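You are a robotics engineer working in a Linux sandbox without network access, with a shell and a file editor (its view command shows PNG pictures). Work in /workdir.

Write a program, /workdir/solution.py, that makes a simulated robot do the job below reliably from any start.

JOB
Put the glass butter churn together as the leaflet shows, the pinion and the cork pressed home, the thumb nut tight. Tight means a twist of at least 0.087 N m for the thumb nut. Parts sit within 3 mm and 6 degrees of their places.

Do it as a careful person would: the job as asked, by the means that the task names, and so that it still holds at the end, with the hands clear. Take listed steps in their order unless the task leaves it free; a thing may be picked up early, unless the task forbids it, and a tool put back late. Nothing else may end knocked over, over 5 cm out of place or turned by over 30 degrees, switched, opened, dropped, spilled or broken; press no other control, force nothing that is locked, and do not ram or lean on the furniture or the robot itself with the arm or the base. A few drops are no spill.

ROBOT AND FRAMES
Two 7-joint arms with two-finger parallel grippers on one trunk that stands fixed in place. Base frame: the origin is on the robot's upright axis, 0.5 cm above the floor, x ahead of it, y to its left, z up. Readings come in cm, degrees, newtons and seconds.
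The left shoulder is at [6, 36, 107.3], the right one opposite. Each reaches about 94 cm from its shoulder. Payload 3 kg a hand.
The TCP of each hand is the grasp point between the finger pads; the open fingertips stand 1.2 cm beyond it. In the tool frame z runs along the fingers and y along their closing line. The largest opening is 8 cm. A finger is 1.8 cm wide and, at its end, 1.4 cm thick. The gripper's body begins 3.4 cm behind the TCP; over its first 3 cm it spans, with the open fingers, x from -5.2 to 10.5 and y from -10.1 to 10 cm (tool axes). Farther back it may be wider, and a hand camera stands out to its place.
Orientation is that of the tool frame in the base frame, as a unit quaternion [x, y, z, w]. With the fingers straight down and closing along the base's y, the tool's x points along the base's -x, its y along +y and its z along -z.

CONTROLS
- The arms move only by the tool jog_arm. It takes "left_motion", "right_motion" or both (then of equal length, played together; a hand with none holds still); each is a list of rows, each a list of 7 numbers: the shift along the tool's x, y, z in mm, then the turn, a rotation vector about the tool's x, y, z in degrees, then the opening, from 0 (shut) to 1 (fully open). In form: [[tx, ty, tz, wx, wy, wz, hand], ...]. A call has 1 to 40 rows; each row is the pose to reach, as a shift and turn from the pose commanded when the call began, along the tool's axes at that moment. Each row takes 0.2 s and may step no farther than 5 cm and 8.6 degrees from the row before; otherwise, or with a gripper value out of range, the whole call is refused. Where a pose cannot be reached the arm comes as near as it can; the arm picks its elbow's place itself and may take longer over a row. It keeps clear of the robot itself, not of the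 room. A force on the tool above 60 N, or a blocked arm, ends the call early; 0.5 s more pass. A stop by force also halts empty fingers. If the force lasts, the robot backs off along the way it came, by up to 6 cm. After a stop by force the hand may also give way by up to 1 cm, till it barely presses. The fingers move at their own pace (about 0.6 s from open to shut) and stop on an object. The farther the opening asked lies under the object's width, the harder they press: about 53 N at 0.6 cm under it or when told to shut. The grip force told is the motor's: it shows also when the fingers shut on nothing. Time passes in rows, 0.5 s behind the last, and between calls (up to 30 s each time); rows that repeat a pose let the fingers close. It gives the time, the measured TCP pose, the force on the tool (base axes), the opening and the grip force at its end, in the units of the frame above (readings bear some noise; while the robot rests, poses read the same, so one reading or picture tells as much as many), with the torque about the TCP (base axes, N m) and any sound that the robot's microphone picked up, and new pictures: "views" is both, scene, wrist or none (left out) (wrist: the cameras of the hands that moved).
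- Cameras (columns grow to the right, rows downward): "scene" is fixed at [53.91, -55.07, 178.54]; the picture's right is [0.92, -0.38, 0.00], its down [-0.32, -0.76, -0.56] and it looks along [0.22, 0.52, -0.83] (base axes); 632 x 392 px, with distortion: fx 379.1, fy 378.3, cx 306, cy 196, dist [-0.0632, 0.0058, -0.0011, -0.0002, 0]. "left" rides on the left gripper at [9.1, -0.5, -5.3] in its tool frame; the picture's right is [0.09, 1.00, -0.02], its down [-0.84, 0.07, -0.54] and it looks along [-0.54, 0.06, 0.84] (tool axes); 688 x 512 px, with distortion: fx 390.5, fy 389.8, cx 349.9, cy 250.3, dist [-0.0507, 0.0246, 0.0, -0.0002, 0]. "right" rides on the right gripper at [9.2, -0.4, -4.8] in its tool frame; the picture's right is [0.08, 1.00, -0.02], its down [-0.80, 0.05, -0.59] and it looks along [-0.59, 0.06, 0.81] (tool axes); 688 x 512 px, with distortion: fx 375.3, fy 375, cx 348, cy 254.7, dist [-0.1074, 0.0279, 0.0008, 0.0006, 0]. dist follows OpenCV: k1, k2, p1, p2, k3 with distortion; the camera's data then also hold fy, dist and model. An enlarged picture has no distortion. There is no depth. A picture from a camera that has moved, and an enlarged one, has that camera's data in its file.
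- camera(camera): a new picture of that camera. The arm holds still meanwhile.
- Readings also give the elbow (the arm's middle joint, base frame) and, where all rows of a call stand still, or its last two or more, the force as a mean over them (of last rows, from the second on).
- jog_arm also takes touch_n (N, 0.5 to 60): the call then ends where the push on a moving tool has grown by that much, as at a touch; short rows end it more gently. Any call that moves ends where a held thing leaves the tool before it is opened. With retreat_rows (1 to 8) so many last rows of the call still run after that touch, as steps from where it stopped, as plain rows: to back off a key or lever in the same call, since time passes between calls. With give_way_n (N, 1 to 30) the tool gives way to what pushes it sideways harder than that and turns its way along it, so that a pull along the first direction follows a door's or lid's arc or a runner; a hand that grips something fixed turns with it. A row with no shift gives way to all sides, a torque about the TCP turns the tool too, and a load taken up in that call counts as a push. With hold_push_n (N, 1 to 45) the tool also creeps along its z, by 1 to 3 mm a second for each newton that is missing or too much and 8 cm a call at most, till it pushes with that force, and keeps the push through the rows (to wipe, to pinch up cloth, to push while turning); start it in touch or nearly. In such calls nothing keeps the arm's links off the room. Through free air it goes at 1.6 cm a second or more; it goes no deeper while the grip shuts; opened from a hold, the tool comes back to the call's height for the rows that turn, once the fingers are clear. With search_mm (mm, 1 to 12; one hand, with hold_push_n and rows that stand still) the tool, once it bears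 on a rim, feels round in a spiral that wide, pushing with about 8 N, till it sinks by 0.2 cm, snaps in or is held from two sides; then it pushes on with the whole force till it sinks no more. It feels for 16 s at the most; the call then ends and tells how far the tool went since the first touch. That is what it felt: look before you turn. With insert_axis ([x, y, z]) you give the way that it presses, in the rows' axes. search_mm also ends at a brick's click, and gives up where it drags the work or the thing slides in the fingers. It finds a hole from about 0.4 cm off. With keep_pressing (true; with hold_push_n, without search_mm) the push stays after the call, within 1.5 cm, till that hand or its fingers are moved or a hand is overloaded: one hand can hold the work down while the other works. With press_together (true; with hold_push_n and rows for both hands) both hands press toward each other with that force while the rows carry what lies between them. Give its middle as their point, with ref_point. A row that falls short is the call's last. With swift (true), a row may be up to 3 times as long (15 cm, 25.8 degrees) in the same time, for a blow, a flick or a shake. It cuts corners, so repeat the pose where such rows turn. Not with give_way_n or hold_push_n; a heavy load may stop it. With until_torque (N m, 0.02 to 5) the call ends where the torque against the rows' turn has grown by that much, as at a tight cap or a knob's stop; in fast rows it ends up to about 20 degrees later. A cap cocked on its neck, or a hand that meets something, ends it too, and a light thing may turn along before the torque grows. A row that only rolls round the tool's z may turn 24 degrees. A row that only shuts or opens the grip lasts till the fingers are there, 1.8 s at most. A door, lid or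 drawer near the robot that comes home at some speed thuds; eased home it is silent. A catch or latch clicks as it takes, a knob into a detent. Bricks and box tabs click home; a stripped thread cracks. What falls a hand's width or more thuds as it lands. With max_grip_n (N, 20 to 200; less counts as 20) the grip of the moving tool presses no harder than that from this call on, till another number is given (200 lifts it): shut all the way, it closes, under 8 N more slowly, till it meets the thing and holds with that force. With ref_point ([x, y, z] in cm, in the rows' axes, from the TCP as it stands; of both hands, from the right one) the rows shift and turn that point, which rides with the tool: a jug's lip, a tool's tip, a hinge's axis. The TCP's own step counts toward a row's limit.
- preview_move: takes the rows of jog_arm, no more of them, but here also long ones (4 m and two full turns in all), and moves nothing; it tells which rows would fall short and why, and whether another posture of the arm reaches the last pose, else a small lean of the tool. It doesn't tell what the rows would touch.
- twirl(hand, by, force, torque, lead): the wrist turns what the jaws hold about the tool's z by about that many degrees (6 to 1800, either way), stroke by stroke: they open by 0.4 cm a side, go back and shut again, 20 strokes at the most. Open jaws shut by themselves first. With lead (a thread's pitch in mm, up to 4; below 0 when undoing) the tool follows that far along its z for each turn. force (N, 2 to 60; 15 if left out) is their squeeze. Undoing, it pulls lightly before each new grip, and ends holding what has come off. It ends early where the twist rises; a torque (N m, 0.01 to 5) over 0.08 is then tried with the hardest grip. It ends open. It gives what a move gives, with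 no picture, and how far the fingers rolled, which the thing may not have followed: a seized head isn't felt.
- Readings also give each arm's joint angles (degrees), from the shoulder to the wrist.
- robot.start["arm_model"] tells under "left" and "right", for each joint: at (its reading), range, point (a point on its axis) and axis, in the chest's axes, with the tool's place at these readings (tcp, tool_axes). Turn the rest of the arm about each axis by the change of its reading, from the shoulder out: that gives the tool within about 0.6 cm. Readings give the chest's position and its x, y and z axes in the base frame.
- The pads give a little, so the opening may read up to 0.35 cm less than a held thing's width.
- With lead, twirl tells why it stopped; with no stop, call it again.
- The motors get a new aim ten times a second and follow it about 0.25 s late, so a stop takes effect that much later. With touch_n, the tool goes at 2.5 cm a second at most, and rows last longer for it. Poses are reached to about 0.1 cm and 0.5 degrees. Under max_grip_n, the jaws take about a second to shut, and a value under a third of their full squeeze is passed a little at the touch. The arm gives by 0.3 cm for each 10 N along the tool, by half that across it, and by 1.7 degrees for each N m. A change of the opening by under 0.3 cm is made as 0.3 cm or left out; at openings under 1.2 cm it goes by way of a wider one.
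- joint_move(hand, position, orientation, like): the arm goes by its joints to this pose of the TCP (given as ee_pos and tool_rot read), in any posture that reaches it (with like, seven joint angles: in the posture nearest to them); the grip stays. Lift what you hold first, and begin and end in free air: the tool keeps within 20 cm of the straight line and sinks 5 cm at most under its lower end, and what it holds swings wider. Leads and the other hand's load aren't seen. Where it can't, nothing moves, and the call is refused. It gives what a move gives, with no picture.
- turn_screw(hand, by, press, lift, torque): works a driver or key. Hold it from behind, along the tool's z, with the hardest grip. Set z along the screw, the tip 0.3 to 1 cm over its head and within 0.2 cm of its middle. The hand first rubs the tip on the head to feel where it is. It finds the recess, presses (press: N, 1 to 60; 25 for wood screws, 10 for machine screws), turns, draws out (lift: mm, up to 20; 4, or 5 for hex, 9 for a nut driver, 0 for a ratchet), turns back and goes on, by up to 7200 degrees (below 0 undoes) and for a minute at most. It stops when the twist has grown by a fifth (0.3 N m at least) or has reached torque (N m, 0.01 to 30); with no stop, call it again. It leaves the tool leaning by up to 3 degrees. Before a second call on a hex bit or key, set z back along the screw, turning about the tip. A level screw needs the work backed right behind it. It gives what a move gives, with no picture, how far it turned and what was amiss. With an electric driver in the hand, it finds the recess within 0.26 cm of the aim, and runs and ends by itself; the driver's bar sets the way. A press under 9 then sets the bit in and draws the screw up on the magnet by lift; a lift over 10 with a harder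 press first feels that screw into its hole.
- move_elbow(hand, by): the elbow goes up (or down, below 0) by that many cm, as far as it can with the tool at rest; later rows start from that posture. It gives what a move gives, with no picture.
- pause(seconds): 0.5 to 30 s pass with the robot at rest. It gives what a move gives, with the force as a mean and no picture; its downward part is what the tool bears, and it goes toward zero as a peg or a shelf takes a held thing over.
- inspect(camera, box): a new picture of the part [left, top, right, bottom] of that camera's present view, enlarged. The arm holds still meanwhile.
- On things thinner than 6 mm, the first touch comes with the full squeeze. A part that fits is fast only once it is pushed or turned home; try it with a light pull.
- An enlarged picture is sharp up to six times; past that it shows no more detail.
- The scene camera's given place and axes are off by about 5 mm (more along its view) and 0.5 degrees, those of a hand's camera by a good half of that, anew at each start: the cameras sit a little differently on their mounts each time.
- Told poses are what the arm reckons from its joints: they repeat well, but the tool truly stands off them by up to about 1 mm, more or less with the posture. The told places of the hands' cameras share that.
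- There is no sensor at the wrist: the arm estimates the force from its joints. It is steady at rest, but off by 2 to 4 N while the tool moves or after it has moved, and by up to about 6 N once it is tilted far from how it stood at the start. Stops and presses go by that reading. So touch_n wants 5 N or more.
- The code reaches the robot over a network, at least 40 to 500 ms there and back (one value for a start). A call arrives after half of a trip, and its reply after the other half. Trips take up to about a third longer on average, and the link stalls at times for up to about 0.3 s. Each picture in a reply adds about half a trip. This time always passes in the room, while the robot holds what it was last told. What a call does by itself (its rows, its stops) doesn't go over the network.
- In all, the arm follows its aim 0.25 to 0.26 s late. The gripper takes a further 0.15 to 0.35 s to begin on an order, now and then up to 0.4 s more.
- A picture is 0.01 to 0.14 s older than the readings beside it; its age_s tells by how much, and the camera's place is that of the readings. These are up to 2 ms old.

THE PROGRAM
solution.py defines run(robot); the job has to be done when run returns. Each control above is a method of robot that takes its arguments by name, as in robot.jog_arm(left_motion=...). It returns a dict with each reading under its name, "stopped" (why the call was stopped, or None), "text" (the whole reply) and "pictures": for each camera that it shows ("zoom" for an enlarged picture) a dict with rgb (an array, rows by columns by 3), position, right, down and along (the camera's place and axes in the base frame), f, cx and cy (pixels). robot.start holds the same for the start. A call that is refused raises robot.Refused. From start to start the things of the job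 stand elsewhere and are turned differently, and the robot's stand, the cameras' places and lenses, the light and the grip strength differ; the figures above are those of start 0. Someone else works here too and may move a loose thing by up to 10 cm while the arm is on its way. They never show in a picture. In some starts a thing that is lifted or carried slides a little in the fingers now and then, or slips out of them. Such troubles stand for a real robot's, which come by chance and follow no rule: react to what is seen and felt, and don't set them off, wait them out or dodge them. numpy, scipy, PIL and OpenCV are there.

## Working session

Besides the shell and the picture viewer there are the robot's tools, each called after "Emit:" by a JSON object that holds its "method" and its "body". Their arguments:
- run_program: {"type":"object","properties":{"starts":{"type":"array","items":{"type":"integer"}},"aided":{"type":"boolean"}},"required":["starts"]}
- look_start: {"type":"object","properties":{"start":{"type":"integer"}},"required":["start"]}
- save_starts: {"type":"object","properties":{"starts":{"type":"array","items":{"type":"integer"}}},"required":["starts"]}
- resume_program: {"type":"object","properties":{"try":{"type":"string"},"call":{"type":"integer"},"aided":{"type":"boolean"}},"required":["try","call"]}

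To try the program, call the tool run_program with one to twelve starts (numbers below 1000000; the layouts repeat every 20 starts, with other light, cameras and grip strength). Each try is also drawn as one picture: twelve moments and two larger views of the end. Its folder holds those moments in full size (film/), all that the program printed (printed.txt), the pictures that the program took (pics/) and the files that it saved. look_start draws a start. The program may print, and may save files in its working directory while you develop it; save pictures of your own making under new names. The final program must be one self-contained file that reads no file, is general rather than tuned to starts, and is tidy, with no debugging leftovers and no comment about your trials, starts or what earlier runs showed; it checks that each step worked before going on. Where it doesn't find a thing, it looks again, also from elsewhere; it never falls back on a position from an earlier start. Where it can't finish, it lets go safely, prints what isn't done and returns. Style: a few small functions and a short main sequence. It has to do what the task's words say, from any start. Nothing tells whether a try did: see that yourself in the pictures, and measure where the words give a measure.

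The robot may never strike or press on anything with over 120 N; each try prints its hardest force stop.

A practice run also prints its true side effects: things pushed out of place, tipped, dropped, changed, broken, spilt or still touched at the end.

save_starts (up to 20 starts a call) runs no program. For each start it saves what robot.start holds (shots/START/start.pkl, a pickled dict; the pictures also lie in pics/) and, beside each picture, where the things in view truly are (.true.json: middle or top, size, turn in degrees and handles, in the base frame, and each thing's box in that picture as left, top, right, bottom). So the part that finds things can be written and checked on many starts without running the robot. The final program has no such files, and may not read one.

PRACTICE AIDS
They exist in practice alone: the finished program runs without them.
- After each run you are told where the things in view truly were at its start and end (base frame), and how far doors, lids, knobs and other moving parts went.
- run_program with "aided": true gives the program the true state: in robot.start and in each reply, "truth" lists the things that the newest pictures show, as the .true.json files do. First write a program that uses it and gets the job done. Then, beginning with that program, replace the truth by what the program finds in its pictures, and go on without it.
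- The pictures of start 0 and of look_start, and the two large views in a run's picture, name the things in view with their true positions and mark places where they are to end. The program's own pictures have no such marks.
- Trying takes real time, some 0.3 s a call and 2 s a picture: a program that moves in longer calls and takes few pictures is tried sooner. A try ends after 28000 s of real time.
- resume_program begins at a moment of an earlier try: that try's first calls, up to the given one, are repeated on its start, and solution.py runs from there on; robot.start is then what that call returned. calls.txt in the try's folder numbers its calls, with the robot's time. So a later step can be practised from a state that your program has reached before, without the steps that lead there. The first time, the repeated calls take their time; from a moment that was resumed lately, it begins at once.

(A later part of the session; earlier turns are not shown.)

```bash
cd /workdir && wc -l src/*.py && cat src/10_things.py src/20_vision.py
```

```text
  249 src/10_things.py
  331 src/20_vision.py
  184 src/30_hand.py
  215 src/40_bench.py
  422 src/50_job.py
 1401 total
"""Put the glass butter churn together: paddle, lid, pinion, crank wheel, washer, thumb nut, cork.

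Lengths are in cm and angles in degrees. Things are found by fitting edge models to the hand cameras'
pictures; the kit's size and the counter's height are measured anew at every start.
"""
from dataclasses import dataclass, field, replace
from functools import lru_cache

import cv2
import numpy as np
from scipy.spatial.transform import Rotation

UP = np.array([0.0, 0.0, 1.0])


class Trouble(Exception):
    """A step did not work, perhaps because a thing is missing, and can be tried again."""

    def __init__(self, message, missing=None):
        super().__init__(message)
        self.missing = missing


class Impasse(Exception):
    """The job cannot go on."""


# ---------------------------------------------------------------- geometry

def norm(vectors):
    return np.linalg.norm(vectors, axis=-1)


def wrap(angle, period=360):
    return (angle + period / 2) % period - period / 2


def bearing(vector):
    return np.degrees(np.arctan2(vector[1], vector[0]))


def level(angle):
    """Horizontal unit vectors at these bearings."""
    angle = np.radians(angle)
    return np.stack([np.cos(angle), np.sin(angle), 0 * angle], axis=-1)


def at_height(point, z):
    return np.array([point[0], point[1], z])


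def turn(rotvec):
    return Rotation.from_rotvec(rotvec, degrees=True).as_matrix()


def turn_vector(matrix):
    return Rotation.from_matrix(matrix).as_rotvec(degrees=True)


def attitude(heading, lean):
    """Tool axes: fingers closing level, leaning from straight down toward the heading, camera ahead."""
    return turn(UP * heading) @ turn([0, -lean, 0]) @ np.diag([1.0, -1.0, -1.0])


# ---------------------------------------------------------------- the kit

@dataclass
class Shape:
    """A thing at its nominal size, upright on its foot."""
    drums: tuple = ()   # solid cylinders: (radius, bottom, top, x of the axis)
    rings: tuple = ()   # further circular edges: (radius, height, x of the axis)
    wires: tuple = ()   # further straight edges: (end, end)
    rods: tuple = ()    # rounded straight edges: (end, end, radius)
    cores: tuple = ()   # cylinders that hide what is behind them, but show no edges
    slabs: tuple = ()   # boxes that do the same: (corner, corner)
    bulk: tuple = ()    # further cylinders that a hand has to keep out of
    colour: str = ""
    patch: tuple = (0, 0)   # where the colour shows: (radius, height)
    yaws: tuple = (0,)  # turns about its axis that change its outline
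    turns: tuple = ()   # turns that only move its stud or handle
    fallen: tuple = ()  # other ways in which it comes to rest: (tilt, height of its foot over the ground)
    plain: str = ""     # a simpler shape to find it by at first
    least_share: float = 0.6   # of its outline, that a picture has to show


def gear_wires(teeth, root, tip):
    corners = [level(360 * (tooth + part) / teeth) * radius + UP * 0.89 for tooth in range(teeth)
               for part, radius in ((0, root), (0.17, tip), (0.45, tip), (0.62, root))]
    return tuple(zip(corners, corners[1:] + corners[:1]))


def blade_rods():
    corners = np.array([(0.5, 0, 8.3), (3.3, 0, 8.3), (3.3, 0, 3.2), (0.5, 0, 3.2)])
    return tuple((*corners[i:i + 2] @ turn(UP * angle), 0.3) for i in range(3) for angle in (0, 90, 180, 270))


def pad_wires():
    tip = ((0.85, 4.2, 1.03), (0.85, 5.15, 1.03))
    return tuple(np.array(edge) * [1, side, 1] for edge in (*PAD_SEAMS, tip) for side in (-1, 1))


PAD_SEAMS = (((0.9, 4.93, -0.45), (0.9, 4.93, 0.9)), ((0.75, 4.81, -0.555), (-0.7, 4.81, -0.555)))
BLADES = (((-3.3, -0.298, 3.2), (3.3, 0.298, 8.3)), ((-0.298, -3.3, 3.2), (0.298, 3.3, 8.3)))
STUD, CORK_HOLE, HANDLE, BOARD = 4.31, -3.0, 2.64, 1.0
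SHAPES = {
    "pads": Shape(wires=pad_wires()),
    "jar": Shape(rings=((4.9, 12.2, 0), (5.4, 13, 0), (5.35, 0.6, 0), (1.2, 3.2, 0), (0.9, 3.2, 0), (0.44, 2.5, 0)),
                 bulk=((5.8, 0, 13.16, 0),), least_share=0.48),
    "paddle": Shape(drums=((0.4, 0.35, 16.04, 0),), rings=((0.2, 16.4, 0),), rods=blade_rods(), slabs=BLADES,
                    bulk=((3.7, 3, 8.5, 0), (0.4, 0, 16.4, 0)), colour="wood", patch=(0.55, 7.5),
                    yaws=range(0, 90, 4), fallen=((90, 2.63),), plain="blades", least_share=0.65),
    "blades": Shape(rods=blade_rods(), slabs=BLADES, yaws=range(0, 90, 3)),
    "lid": Shape(drums=((5.7, 0, 1.35, 0), (1.205, 1.5, 3.12, 0), (0.9, 1.5, 3.12, STUD), (0.4, 3.12, 5.56, STUD)),
                 rings=((0.465, 3.12, 0), (0.728, 1.5, CORK_HOLE), (0.29, 5.78, STUD)), bulk=((0.4, 3, 5.8, STUD),),
                 colour="teal", patch=(5.0, 1.5), turns=range(0, 360, 3), plain="rim"),
    "rim": Shape(drums=((5.7, 0, 1.35, 0), (1.205, 1.5, 3.12, 0))),
    "hole": Shape(rings=((0.728, 0, 0),), least_share=0.75),
    "stud": Shape(drums=((0.4, -1.0, -0.22, 0),), rings=((0.29, 0, 0),)),
    "pinion": Shape(drums=((0.752, 0.92, 1.83, 0),), rings=((0.443, 1.83, 0),), wires=gear_wires(12, 0.925, 1.235),
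                    cores=((1.08, 0, 0.89, 0),), bulk=((1.24, 0, 0.9, 0),), colour="brass", patch=(0.65, 1.83),
                    yaws=range(0, 30, 5)),
    "wheel": Shape(drums=((0.9, 0.87, 1.31, 0), (0.3, 0.87, 3.5, HANDLE), (0.555, 3.95, 4.25, HANDLE),
                          (0.614, 5.69, 5.99, HANDLE)), rings=((0.445, 1.31, 0), (0.3, 6.47, HANDLE)),
                   wires=gear_wires(35, 2.975, 3.295), rods=(((HANDLE, 0, 4.3), (HANDLE, 0, 5.6), 0.585),),
                   cores=((3.15, 0, 0.87, 0), (0.57, 4.3, 5.7, HANDLE)), bulk=((3.3, 0, 0.9, 0), (0.62, 3.5, 6.5, HANDLE)),
                   colour="red", patch=(2.4, 0.87), yaws=range(0, 10, 2), turns=tuple(np.arange(35) * 360 / 35),
                   least_share=0.45),
    "washer": Shape(drums=((1.05, 0, 0.3, 0),), rings=((0.432, 0.3, 0),), colour="steel", patch=(0.75, 0.3),
                    least_share=0.72),
    "nut": Shape(drums=((1.3, 0.25, 1.55, 0),), rings=((1.25, 1.7, 0),), bulk=((1.3, 0, 1.72, 0),),
                 colour="brass", patch=(0.6, 1.72), least_share=0.72),
    "cork": Shape(drums=((1.095, 0.6, 1.95, 0), (0.7, 0.2, 0.6, 0)), rings=((0.895, 2.23, 0), (0.52, 0, 0)),
                  cores=((0.89, 1.9, 2.23, 0), (0.51, 0, 0.25, 0)), bulk=((1.1, 0, 2.23, 0),),
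                  colour="wood", patch=(0.6, 1.6), fallen=((90, 1.1), (60, 0.62), (45, 0.37), (180, 2.23)), least_share=0.64),
}


@dataclass
class Thing:
    """A shape, stretched to the kit's size, at a pose. `share` is how much of its outline showed when it was seen."""
    name: str
    foot: np.ndarray
    scale: np.ndarray
    axes: np.ndarray = field(default_factory=lambda: np.eye(3))
    share: float = 0.0

    @property
    def shape(self):
        return SHAPES[self.name]

    @property
    def found(self):
        return self.share > self.shape.least_share

    @property
    def certain(self):
        return self.share > min(self.shape.least_share + 0.2, 0.85)

    @property
    def yaw(self):
        return bearing(self.axes[:, 0])

    @property
    def tilt(self):
        return np.degrees(np.arccos(np.clip(self.axes[2, 2], -1, 1)))

    @property
    def upright(self):
        return self.tilt < 30

    @property
    def middle(self):
        return self.world(UP * self.shape.patch[1])

    def world(self, points):
        return self.foot + (np.asarray(points) * self.scale) @ self.axes.T

    def local(self, points):
        return (points - self.foot) @ self.axes / self.scale

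    def nudged(self, step):
        """After a shift (3 numbers), a turn (3) and a relative growth in width and height (2)."""
        return Thing(self.name, self.foot + step[:3], self.scale * (1 + step[[6, 6, 7]]), turn(step[3:6]) @ self.axes)

    def swung(self, rotvec, pivot):
        """After a turn about a point."""
        return replace(self, foot=pivot + turn(rotvec) @ (self.foot - pivot), axes=turn(rotvec) @ self.axes)

    def spun(self, yaws):
        """After each of these turns about its own axis."""
        return [replace(self, axes=self.axes @ turn(UP * yaw)) for yaw in yaws]

    def aspects(self):
        """In each turn about the vertical that changes its outline."""
        if 30 < self.tilt < 150:
            return [self.swung(UP * yaw, self.middle) for yaw in range(0, 360, 4 if self.shape.plain else 15)]
        return self.spun(self.shape.yaws)

    def cylinders(self):
        """Upright cylinders that hold the thing: rows of x, y, top, radius."""
        lift = UP * np.sin(np.radians(self.tilt)) * self.scale[0]
        return np.array([[*(self.world([x, 0, z]) + lift * radius), radius * self.scale[0]]
                         for radius, *ends, x in self.shape.drums + self.shape.bulk for z in ends[int(self.upright):]])

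    def hull(self):
        """Points all round the thing."""
        return self.world(np.vstack([level(np.arange(0, 360, 30)) * radius + [x, 0, z]
                                     for radius, *ends, x in self.shape.drums + self.shape.bulk for z in ends]))


@dataclass
class Step:
    """How a part is taken and where it goes. Heights on the part and on its base are nominal."""
    side: str           # the hand that fits it
    rest: float         # the height of its foot over the counter as it is laid out
    grip: tuple         # x of the gripped axis, and the height that the fingertips come down to
    width: float        # the width there
    squeeze: float      # newtons
    base: str           # what it goes on
    seat: tuple         # x and height of its foot on the base
    entry: float        # the height on the base at which it has to be threaded on
    guide: str          # the thing by which that place is found
    mark: str = ""      # the shape that shows right at that place
    proud: float = 0.6  # how far above its seat it may come to a stop in the fingers
    pressed: bool = False


STEPS = {
    "paddle": Step("left", 1.0, (0, 14.0), 0.8, 60, "jar", (0, 1.0), 3.25, "jar"),
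    "lid": Step("left", 1.0, (0, 1.75), 2.4, 60, "jar", (0, 12.3), 17.4, "paddle"),
    "pinion": Step("right", 1.0, (0, 0.3), 2.0, 60, "lid", (0, 3.25), 5.25, "lid", "", 0.9, pressed=True),
    "wheel": Step("right", 2.0, (HANDLE, 3.9), 1.2, 50, "lid", (STUD, 3.12), 5.78, "lid", "stud"),
    "washer": Step("right", 2.0, (0, -0.65), 2.1, 30, "lid", (STUD, 4.43), 5.78, "wheel", "stud", 1.0),
    "nut": Step("right", 1.0, (0, 0.3), 2.55, 40, "lid", (STUD, 5.48), 5.78, "wheel", "stud"),
    "cork": Step("right", 1.2, (0, 0.98), 2.2, 60, "lid", (CORK_HOLE, 0.9), 1.5, "pinion", "hole", 1.0, pressed=True),
}
STANDS = {"paddle": (1.8, 3.5), "wheel": (2.1, 2.0), "washer": (0.7, 2.0), "cork": (2.0, 1.8)}   # radius, height


def grip_point(part, lean):
    """Where the TCP goes to take a part."""
    step = STEPS[part.name]
    depth = 1.1 * np.cos(np.radians(lean)) + 0.9 * abs(np.sin(np.radians(lean)))
    if not part.upright:
        point = part.world(UP * (step.grip[1] + 1.15))
        if part.name == "paddle" and lean >= 0:   # only to move it: near its weight
            point = part.world(UP * 10.8)
        return at_height(point, max(point[2], part.hull()[:, 2].min() + depth + 0.1))
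    return part.world([step.grip[0], 0, step.grip[1] + depth / part.scale[2]])
# ---------------------------------------------------------------- seeing

# Ranges of log(red / green) and log(blue / green), less those of the surroundings.
COLOURS = {
    "teal": ((-1.5, -0.18), (-0.3, 0.5)),
    "red": ((0.38, 3.0), (-0.45, 0.8)),
    "brass": ((0.04, 0.6), (-4.0, -0.38)),
    "wood": ((0.08, 0.42), (-0.65, -0.04)),
    "steel": ((-0.25, -0.025), (0.05, 0.45)),
}


def sample(image, pixels):
    """The image's values at these pixels; zero outside it."""
    flat = pixels.reshape(-1, 2).astype(np.float32)
    grid = np.pad(flat, ((0, -len(flat) % 1024), (0, 0))).reshape(-1, 1024, 2)
    values = cv2.remap(image, grid, None, cv2.INTER_LINEAR).reshape(-1, *image.shape[2:])
    return values[:len(flat)].reshape(pixels.shape[:-1] + image.shape[2:])


class View:
    """A hand camera's picture, with the camera's place corrected as the hand has found it to be."""

    def __init__(self, picture, hand):
        self.rgb = np.asarray(picture["rgb"], np.float32)
        self.size = np.array(self.rgb.shape[1::-1])
        self.focal = np.array([picture["f"], picture.get("fy", picture["f"])])
        self.middle = np.array([picture["cx"], picture["cy"]])
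        self.dist = np.array(picture.get("dist", np.zeros(5)), float)
        self.tcp, self.tool, self.gap = hand.tcp, hand.axes, hand.gap
        told = np.column_stack([picture[key] for key in ("right", "down", "along")])
        twist = hand.axes @ hand.camera_turn @ hand.axes.T
        self.eye = hand.tcp + twist @ (picture["position"] - hand.tcp) + hand.axes @ hand.camera_shift
        self.axes = twist @ told
        self.smooth = cv2.GaussianBlur(self.rgb, (0, 0), 1.0)

    def project(self, points):
        seen = (points - self.eye) @ self.axes
        flat = seen[..., :2] / np.maximum(seen[..., 2:], 0.1)
        square = np.minimum((flat ** 2).sum(-1, keepdims=True), 2)
        return self.middle + self.focal * flat * (1 + square * (self.dist[0] + square * self.dist[1]))

    def ray(self, pixel):
        flat = ((np.asarray(pixel) - self.middle) / self.focal).reshape(1, 1, 2)
        ray = self.axes @ np.append(cv2.undistortPoints(flat, np.eye(3), self.dist), 1)
        return ray / norm(ray)

    def density(self, point):
        """Pixels per cm at a point."""
        return self.focal[0] / max((point - self.eye) @ self.axes[:, 2], 3)

    def shows(self, points, border=3):
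        pixels = self.project(points)
        return np.all((pixels > border) & (pixels < self.size - 1 - border), axis=-1)

    def mask(self, colour, window):
        """Where a colour stands out from the `window` pixels around it."""
        logs = np.log(self.smooth + 6)
        hue = logs - logs[..., [1]]
        small = np.clip(128 + 100 * hue[4::8, 4::8], 0, 255).astype(np.uint8)
        half = int(np.clip(window / 16, 3, 40))
        around = cv2.medianBlur(np.pad(small, ((half, half), (half, half), (0, 0)), "reflect"), 2 * half + 1)
        hue -= (cv2.resize(around[half:-half, half:-half], tuple(self.size)) - 127.5) / 100
        low, high = np.transpose(COLOURS[colour])
        return np.all((hue[..., ::2] > low) & (hue[..., ::2] < high), axis=-1).astype(np.float32)

    @lru_cache(maxsize=4)
    def grain(self, blur):
        """Each pixel's edge direction as a vector of the doubled angle, up to 1 long at a clear edge."""
        image = cv2.GaussianBlur(self.rgb, (0, 0), blur)
        dy, dx = np.gradient(image * blur, axis=(0, 1))
        xx, yy, xy = (dx * dx).sum(-1), (dy * dy).sum(-1), (dx * dy).sum(-1)
        return (np.dstack([xx - yy, 2 * xy]) / (xx + yy + 12)[..., None]).astype(np.float32)


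def meets_box(starts, ways, box):
    """Which rays pass through a box."""
    times = (np.array(box)[:, None] - starts) / (ways + 1e-9)
    return np.maximum(times.min(0).max(1), 0) < times.max(0).min(1)


def behind_thing(points, eye, thing):
    """Which points a thing hides from the eye."""
    start = thing.local(points)
    way = thing.local(eye) - start
    hidden = np.zeros(len(points), bool)
    for box in thing.shape.slabs:
        hidden |= meets_box(start, way, box)
    for radius, bottom, top, x in thing.shape.drums + thing.shape.cores:
        enter, leave = np.sort((np.array([[bottom + 0.02], [top - 0.02]]) - start[:, 2]) / way[:, 2], 0).clip(0)
        off = start[:, :2] - [x, 0]
        nearest = np.clip(-(off * way[:, :2]).sum(1) / (norm(way[:, :2]) ** 2 + 1e-9), enter, leave)
        hidden |= (enter < leave) & (norm(off + nearest[:, None] * way[:, :2]) < radius - 0.004)
    return hidden


def behind_things(points, view, things):
    return np.any([behind_thing(points, view.eye, thing) for thing in things], axis=0)


def behind_fingers(points, view):
    starts, ways = (points - view.tcp) @ view.tool, (view.eye - points) @ view.tool
    boxes = np.array([((-1.05, -0.06, -1.3), (1.0, 1.45, 1.3)), ((-1.2, 0.5, -4), (1.25, 2.5, -0.5))])
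    return np.any([meets_box(starts, ways, (box + [0, view.gap / 2, 0]) * [1, side, 1])
                   for box in boxes for side in (-1, 1)], axis=0)


def edge_points(shape, eye, spacing, most):
    """Points on a shape's edges as the eye would see them, and the edges' directions there."""
    circles, wires, points, ways = list(shape.rings), list(shape.wires), [], []
    for radius, bottom, top, x in shape.drums:
        circles += [(radius, top, x), (radius, bottom, x)]
        off = eye[:2] - [x, 0]
        if norm(off) > 1.5 * radius:
            spread = np.degrees(np.arccos(radius / norm(off)))
            sides = level(bearing(off) + np.array([-spread, spread])) * radius + [x, 0, 0]
            wires += [(side + UP * bottom, side + UP * top) for side in sides]
    for start, end, radius in shape.rods:
        across = np.cross(eye - start, eye - end)
        wires += [np.array([start, end]) + side * across / norm(across) for side in (-radius, radius)]
    for radius, z, x in circles:
        angles = np.linspace(0, 360, int(np.clip(6.3 * radius / spacing, 12, most)), endpoint=False)
        points.append(level(angles) * radius + [x, 0, z])
        ways.append(level(angles + 90))
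    starts, ends = np.reshape(wires, (-1, 2, 3)).transpose(1, 0, 2)
    counts = np.ceil(norm(np.cross(ends - starts, eye - ends)) / norm(eye - ends) / spacing - 0.3)
    wire, place = np.nonzero(np.arange(counts.max(initial=0)) < counts[:, None])
    spans = (ends - starts)[wire]
    points.append(starts[wire] + ((place + 0.5) / counts[wire])[:, None] * spans)
    return np.vstack(points), np.vstack(ways + [spans / norm(spans)[:, None]])


def outline(thing, view, spacing, others=(), most=120):
    """A thing's unhidden edge points, in its own frame, and the edges' normals in the picture."""
    points, ways = edge_points(thing.shape, thing.local(view.eye), spacing, most)
    world = thing.world(points)
    hidden = behind_things(world, view, (thing, *others)) | behind_fingers(world, view) & (thing.name != "pads")
    along = (view.project(thing.world(points + 0.01 * ways)) - view.project(world))[~hidden]
    return points[~hidden], along[:, ::-1] * [1, -1] / (norm(along)[:, None] + 1e-9)


def agreement(edges, normals):
    nx, ny = normals.T
    return edges[..., 0] * (nx * nx - ny * ny) + edges[..., 1] * 2 * nx * ny


def edge_match(view, grain, thing, shifts, others):
    """How many of the thing's edge points agree with the picture after each of these shifts, and out of how many."""
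    points, normals = outline(thing, view, 0.25, others, most=24)
    if len(points) < 8:
        return np.zeros(len(shifts)), 8
    edges = sample(grain, view.project(thing.world(points) + shifts[:, None]))
    return agreement(edges, normals).sum(1), len(points)


def colour_match(view, thing, shifts):
    """How much of the thing's colour shows where it should after each of these shifts."""
    if not thing.shape.colour:
        return np.ones(len(shifts))
    radius, z = thing.shape.patch
    patch = thing.world(level(np.arange(0, 360, 30)) * radius + UP * z)
    mask = view.mask(thing.shape.colour, 6 * thing.cylinders()[:, 3].max() * view.density(thing.foot))
    return sample(mask, view.project(patch + shifts[:, None])).mean(1)


def search(view, guesses, radius, step, count=1, others=(), plane=np.eye(3)[:2]):
    """The best matches among some guesses, each shifted over a grid in a plane. The matches lie some way apart."""
    ticks = np.arange(-round(radius / step), round(radius / step) + 1) * step
    shifts = np.stack(np.meshgrid(ticks, ticks), -1).reshape(-1, 2) @ plane
    shifts = shifts[norm(shifts) < radius + step / 2]
    colours = colour_match(view, guesses[0], shifts) if radius > 3 else np.zeros(len(shifts))
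    likely = np.argsort(-colours)[:2000 if len(guesses) > 1 else None]
    shifts, grain = shifts[likely], view.grain(max(0.7, round(0.4 * step * view.density(guesses[0].foot), 1)))
    agreeing, totals = zip(*(edge_match(view, grain, guess, shifts, others) for guess in guesses))
    scores = 0.4 * colours[likely] + np.array(agreeing) / np.mean(totals)
    found = []
    for _ in range(count):
        best, place = np.unravel_index(scores.argmax(), scores.shape)
        found.append(replace(guesses[best], foot=guesses[best].foot + shifts[place]))
        scores[:, norm(shifts - shifts[place]) < 0.3 + radius / 16] = -9
    return found


def nearest_edges(view, pixels, normals, reach):
    """For each pixel, how far along its normal the picture's edge lies, and how clear that is (0 to 1)."""
    offsets = np.arange(-reach - 2, reach + 2.1, 0.5)
    profile = sample(view.smooth, pixels[:, None] + offsets[:, None] * normals[:, None])
    slope, offsets = norm(profile[:, 4:] - profile[:, :-4]) / 2, offsets[3:-3]
    before, here, after = slope[:, :-2], slope[:, 1:-1], slope[:, 2:]
    merit = np.sqrt(here) * (here >= before) * (here > after) * np.exp(-0.7 * (offsets / reach) ** 2)
    best = (np.arange(len(pixels)), merit.argmax(1))
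    fraction = (after - before)[best] / np.maximum(2 * (2 * here - before - after)[best], 1e-6)
    clear = (merit[best] > 0) * here[best] ** 2 / (here[best] ** 2 + 4)
    return offsets[best[1]] + 0.5 * np.clip(fraction, -0.5, 0.5), clear


def shown_outline(view, thing, border, others):
    """The part of a thing's outline that lies in the picture, with its pixels."""
    points, normals = outline(thing, view, 5 / view.density(thing.foot), others)
    shown = view.shows(thing.world(points), border)
    return points[shown], normals[shown], view.project(thing.world(points[shown]))


def edge_errors(view, thing, reach, others):
    """The distances from a thing's edges to the picture's, how clear those are, and how a nudge moves them."""
    points, normals, pixels = shown_outline(view, thing, reach + 3, others)
    if len(points) < 8:
        return np.zeros(1), np.zeros(1), np.zeros((1, 8))
    slopes = [((view.project(thing.nudged(step).world(points)) - pixels) * normals).sum(1) * 1e3
              for step in np.eye(8) / 1e3]
    return *nearest_edges(view, pixels, normals, reach), np.column_stack(slopes)


def evidence(view, thing, others=()):
    """The share of a thing's outline that the picture shows."""
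    reach = np.round(2 * max(1.3, 0.03 * view.density(thing.foot))) / 2 + 0.5
    points, normals, pixels = shown_outline(view, thing, reach + 3, others)
    if len(points) < 8:
        return 0
    distance, clear = nearest_edges(view, pixels, normals, reach)
    edges = sample(view.grain(1.3), pixels + distance[:, None] * normals)
    return np.mean((clear > 0.4) & (agreement(edges, normals) > 0.6 * norm(edges)))


def freedom(place=1.0, height=0.05, tilt=0.0, yaw=10.0, width=0.0, tallness=0.0):
    """How far a fit may take each of a thing's numbers from the guess."""
    return np.array([place, place, height, tilt, tilt, yaw, width, tallness]) + 1e-6


def fit(views, guess, spread, others=(), reach=8):
    """Pulls a thing's edges onto those in the pictures."""
    step = np.zeros(8)
    for reach in np.ceil(np.geomspace(reach, 1.9, 6)):
        errors = [edge_errors(view, guess.nudged(step), reach, others) for view in views]
        distance, clear, slopes = map(np.concatenate, zip(*errors))
        change = np.zeros(8)
        for tolerance in reach * np.array([1, 0.5, 0.35, 0.3]):
            weights = 0.3 * clear / (1 + ((distance - slopes @ change) / tolerance) ** 2) ** 2
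            normal = (slopes.T * weights) @ slopes + np.diag(spread ** -2)
            change = np.linalg.solve(normal, (slopes.T * weights) @ distance - step / spread ** 2)
        step += change
    seen = guess.nudged(step)
    return replace(seen, share=np.mean([evidence(view, seen, others) for view in views]))


def best_of(fits):
    return max(fits, key=lambda thing: thing.share)


def place_pads(views, pads):
    """Shifts the finger pads to where the pictures go from their black to the fingers' white."""
    ticks = np.arange(-1.4, 1.41, 0.08)
    shifts = np.stack(np.meshgrid(ticks, ticks, ticks), -1).reshape(-1, 1, 3)
    score = -0.05 * norm(shifts[:, 0]) ** 2
    for view, side in zip(views, (-1, 1)):
        seams = np.vstack([np.linspace(*seam, 8) for seam in PAD_SEAMS]) * [1, side, 1]
        light = np.log(view.smooth.mean(-1) + 30)
        inner, outer = (pads.world(seams + [0, side * off, 0]) + shifts for off in (-0.07, 0.07))
        contrast = sample(light, view.project(outer)) - sample(light, view.project(inner))
        score += np.where(view.shows(inner) & view.shows(outer), np.minimum(contrast, 0.5), 0.25).mean(1)
    return replace(pads, foot=pads.foot + shifts[score.argmax(), 0])


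def refine(view, rough, name, spread, others):
    """Fits a thing from the place of its plain shape."""
    reach = np.clip(0.15 * view.density(rough.foot), 5, 14)
    if SHAPES[name].turns:
        rough = replace(fit([view], rough, spread, others, reach), name=name)
        rough = search(view, rough.spun(rough.shape.turns), 0, 0.25, others=others)[0]
    if rough.name == "blades":   # the paddle can lean in its socket, which the blades hardly show
        for step in (2.5, 1) if spread[3] > 2.5 else (1,):
            leaning = [replace(rough, name=name).swung([x * step, y * step, 0], rough.world(UP * 6))
                       for x in range(-6, 7) for y in range(-6, 7) if np.hypot(x, y) < 4.2 + step]
            rough = search(view, leaning, 0.3 * step, 0.05 + 0.05 * step, others=others)[0]
    elif rough.name == "paddle":   # fallen, it may lie on something and be rolled on its blades
        way = (view.eye - rough.middle) / norm(view.eye - rough.middle)
        lying = [replace(rolled, foot=rolled.foot + way * nearer)
                 for rolled in rough.spun(range(0, 90, 6)) for nearer in np.arange(-1.5, 2.1, 0.5)]
        spread = np.maximum(spread, freedom(height=0.5, tilt=4))
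        rough = fit([view], search(view, lying, 0.6, 0.15, others=others)[0], spread, others, 2.5 * reach)
    return fit([view], rough, spread, others, reach)


def recognise(view, guess, slack, spread, others=()):
    """Finds a thing up to `slack` away from a guess, at any turn about the vertical, and fits it."""
    plain, fits = guess, []
    if guess.upright:
        plain = replace(guess, name=guess.shape.plain or guess.name)
    if guess.tilt < 6:
        plain.axes = turn(UP * guess.yaw)
    for rough in search(view, plain.aspects(), slack, np.clip(slack / 12, 0.05, 0.12), 3, others):
        fits.append(refine(view, rough, guess.name, spread, others))
        if fits[-1].certain:
            break
    return best_of(fits)


def likely_places(view, poses, others):
    """Where in a wide picture a thing may be, in one of these poses. The likeliest place comes first."""
    fits = []
    for pose in poses:
        for guess in search(view, replace(pose, foot=at_height(view.eye, pose.foot[2])).aspects(), 28, 0.25, count=3):
            hull = guess.hull()
            in_view = view.shows(hull) & ~behind_fingers(hull, view) & ~behind_things(hull, view, others)
            if in_view.mean() > 0.6 and colour_match(view, guess, np.zeros((1, 3)))[0] > 0.2:
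                fits.append(fit([view], guess, freedom(0.3), reach=4))
    return sorted(fits, key=lambda thing: -thing.share)


def crossing(views, pixels):
    """The point that shows at these pixels in these pictures."""
    across = [np.eye(3) - np.outer(view.ray(pixel), view.ray(pixel)) for view, pixel in zip(views, pixels)]
    return np.linalg.solve(sum(across), sum(plane @ view.eye for plane, view in zip(across, views)))


def rough_lid(views):
    """The lid's place and size, from its patch of colour in two or more pictures."""
    sights = []
    for view in views:
        mask = cv2.morphologyEx(view.mask("teal", 600).astype(np.uint8), cv2.MORPH_OPEN, np.ones((5, 5)))
        outlines = cv2.findContours(mask, cv2.RETR_EXTERNAL, cv2.CHAIN_APPROX_NONE)[0]
        discs = [(cv2.contourArea(cv2.convexHull(line)), *cv2.minEnclosingCircle(line)) for line in outlines]
        discs = [(area, middle) for area, middle, radius in discs if radius > 25 and area > 2.4 * radius ** 2]
        if discs:
            sights.append((view, *max(discs)))
    if len(sights) < 2:
        return None
    views, areas, middles = zip(*sights)
    top = crossing(views, middles)
    width = np.median([np.sqrt(area / np.pi) / view.density(top) for view, area in zip(views, areas)]) / 5.7
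    return Thing("lid", top - UP * 1.2, np.array([width, width, 1])) if 0.7 < width < 1.35 else None
```

```bash
cd /workdir && cat dev/build.py
```

```text
"""python3 dev/build.py [extra files...] : concatenate src/*.py (+ dev add-ons) into solution.py"""
import sys,glob
files=sorted(glob.glob('/workdir/src/*.py'))+sys.argv[1:]
s='\n\n'.join(open(f).read() for f in files)
compile(s,'solution.py','exec'); open('/workdir/solution.py','w').write(s); print(len(s.split('\n')),'lines')
```

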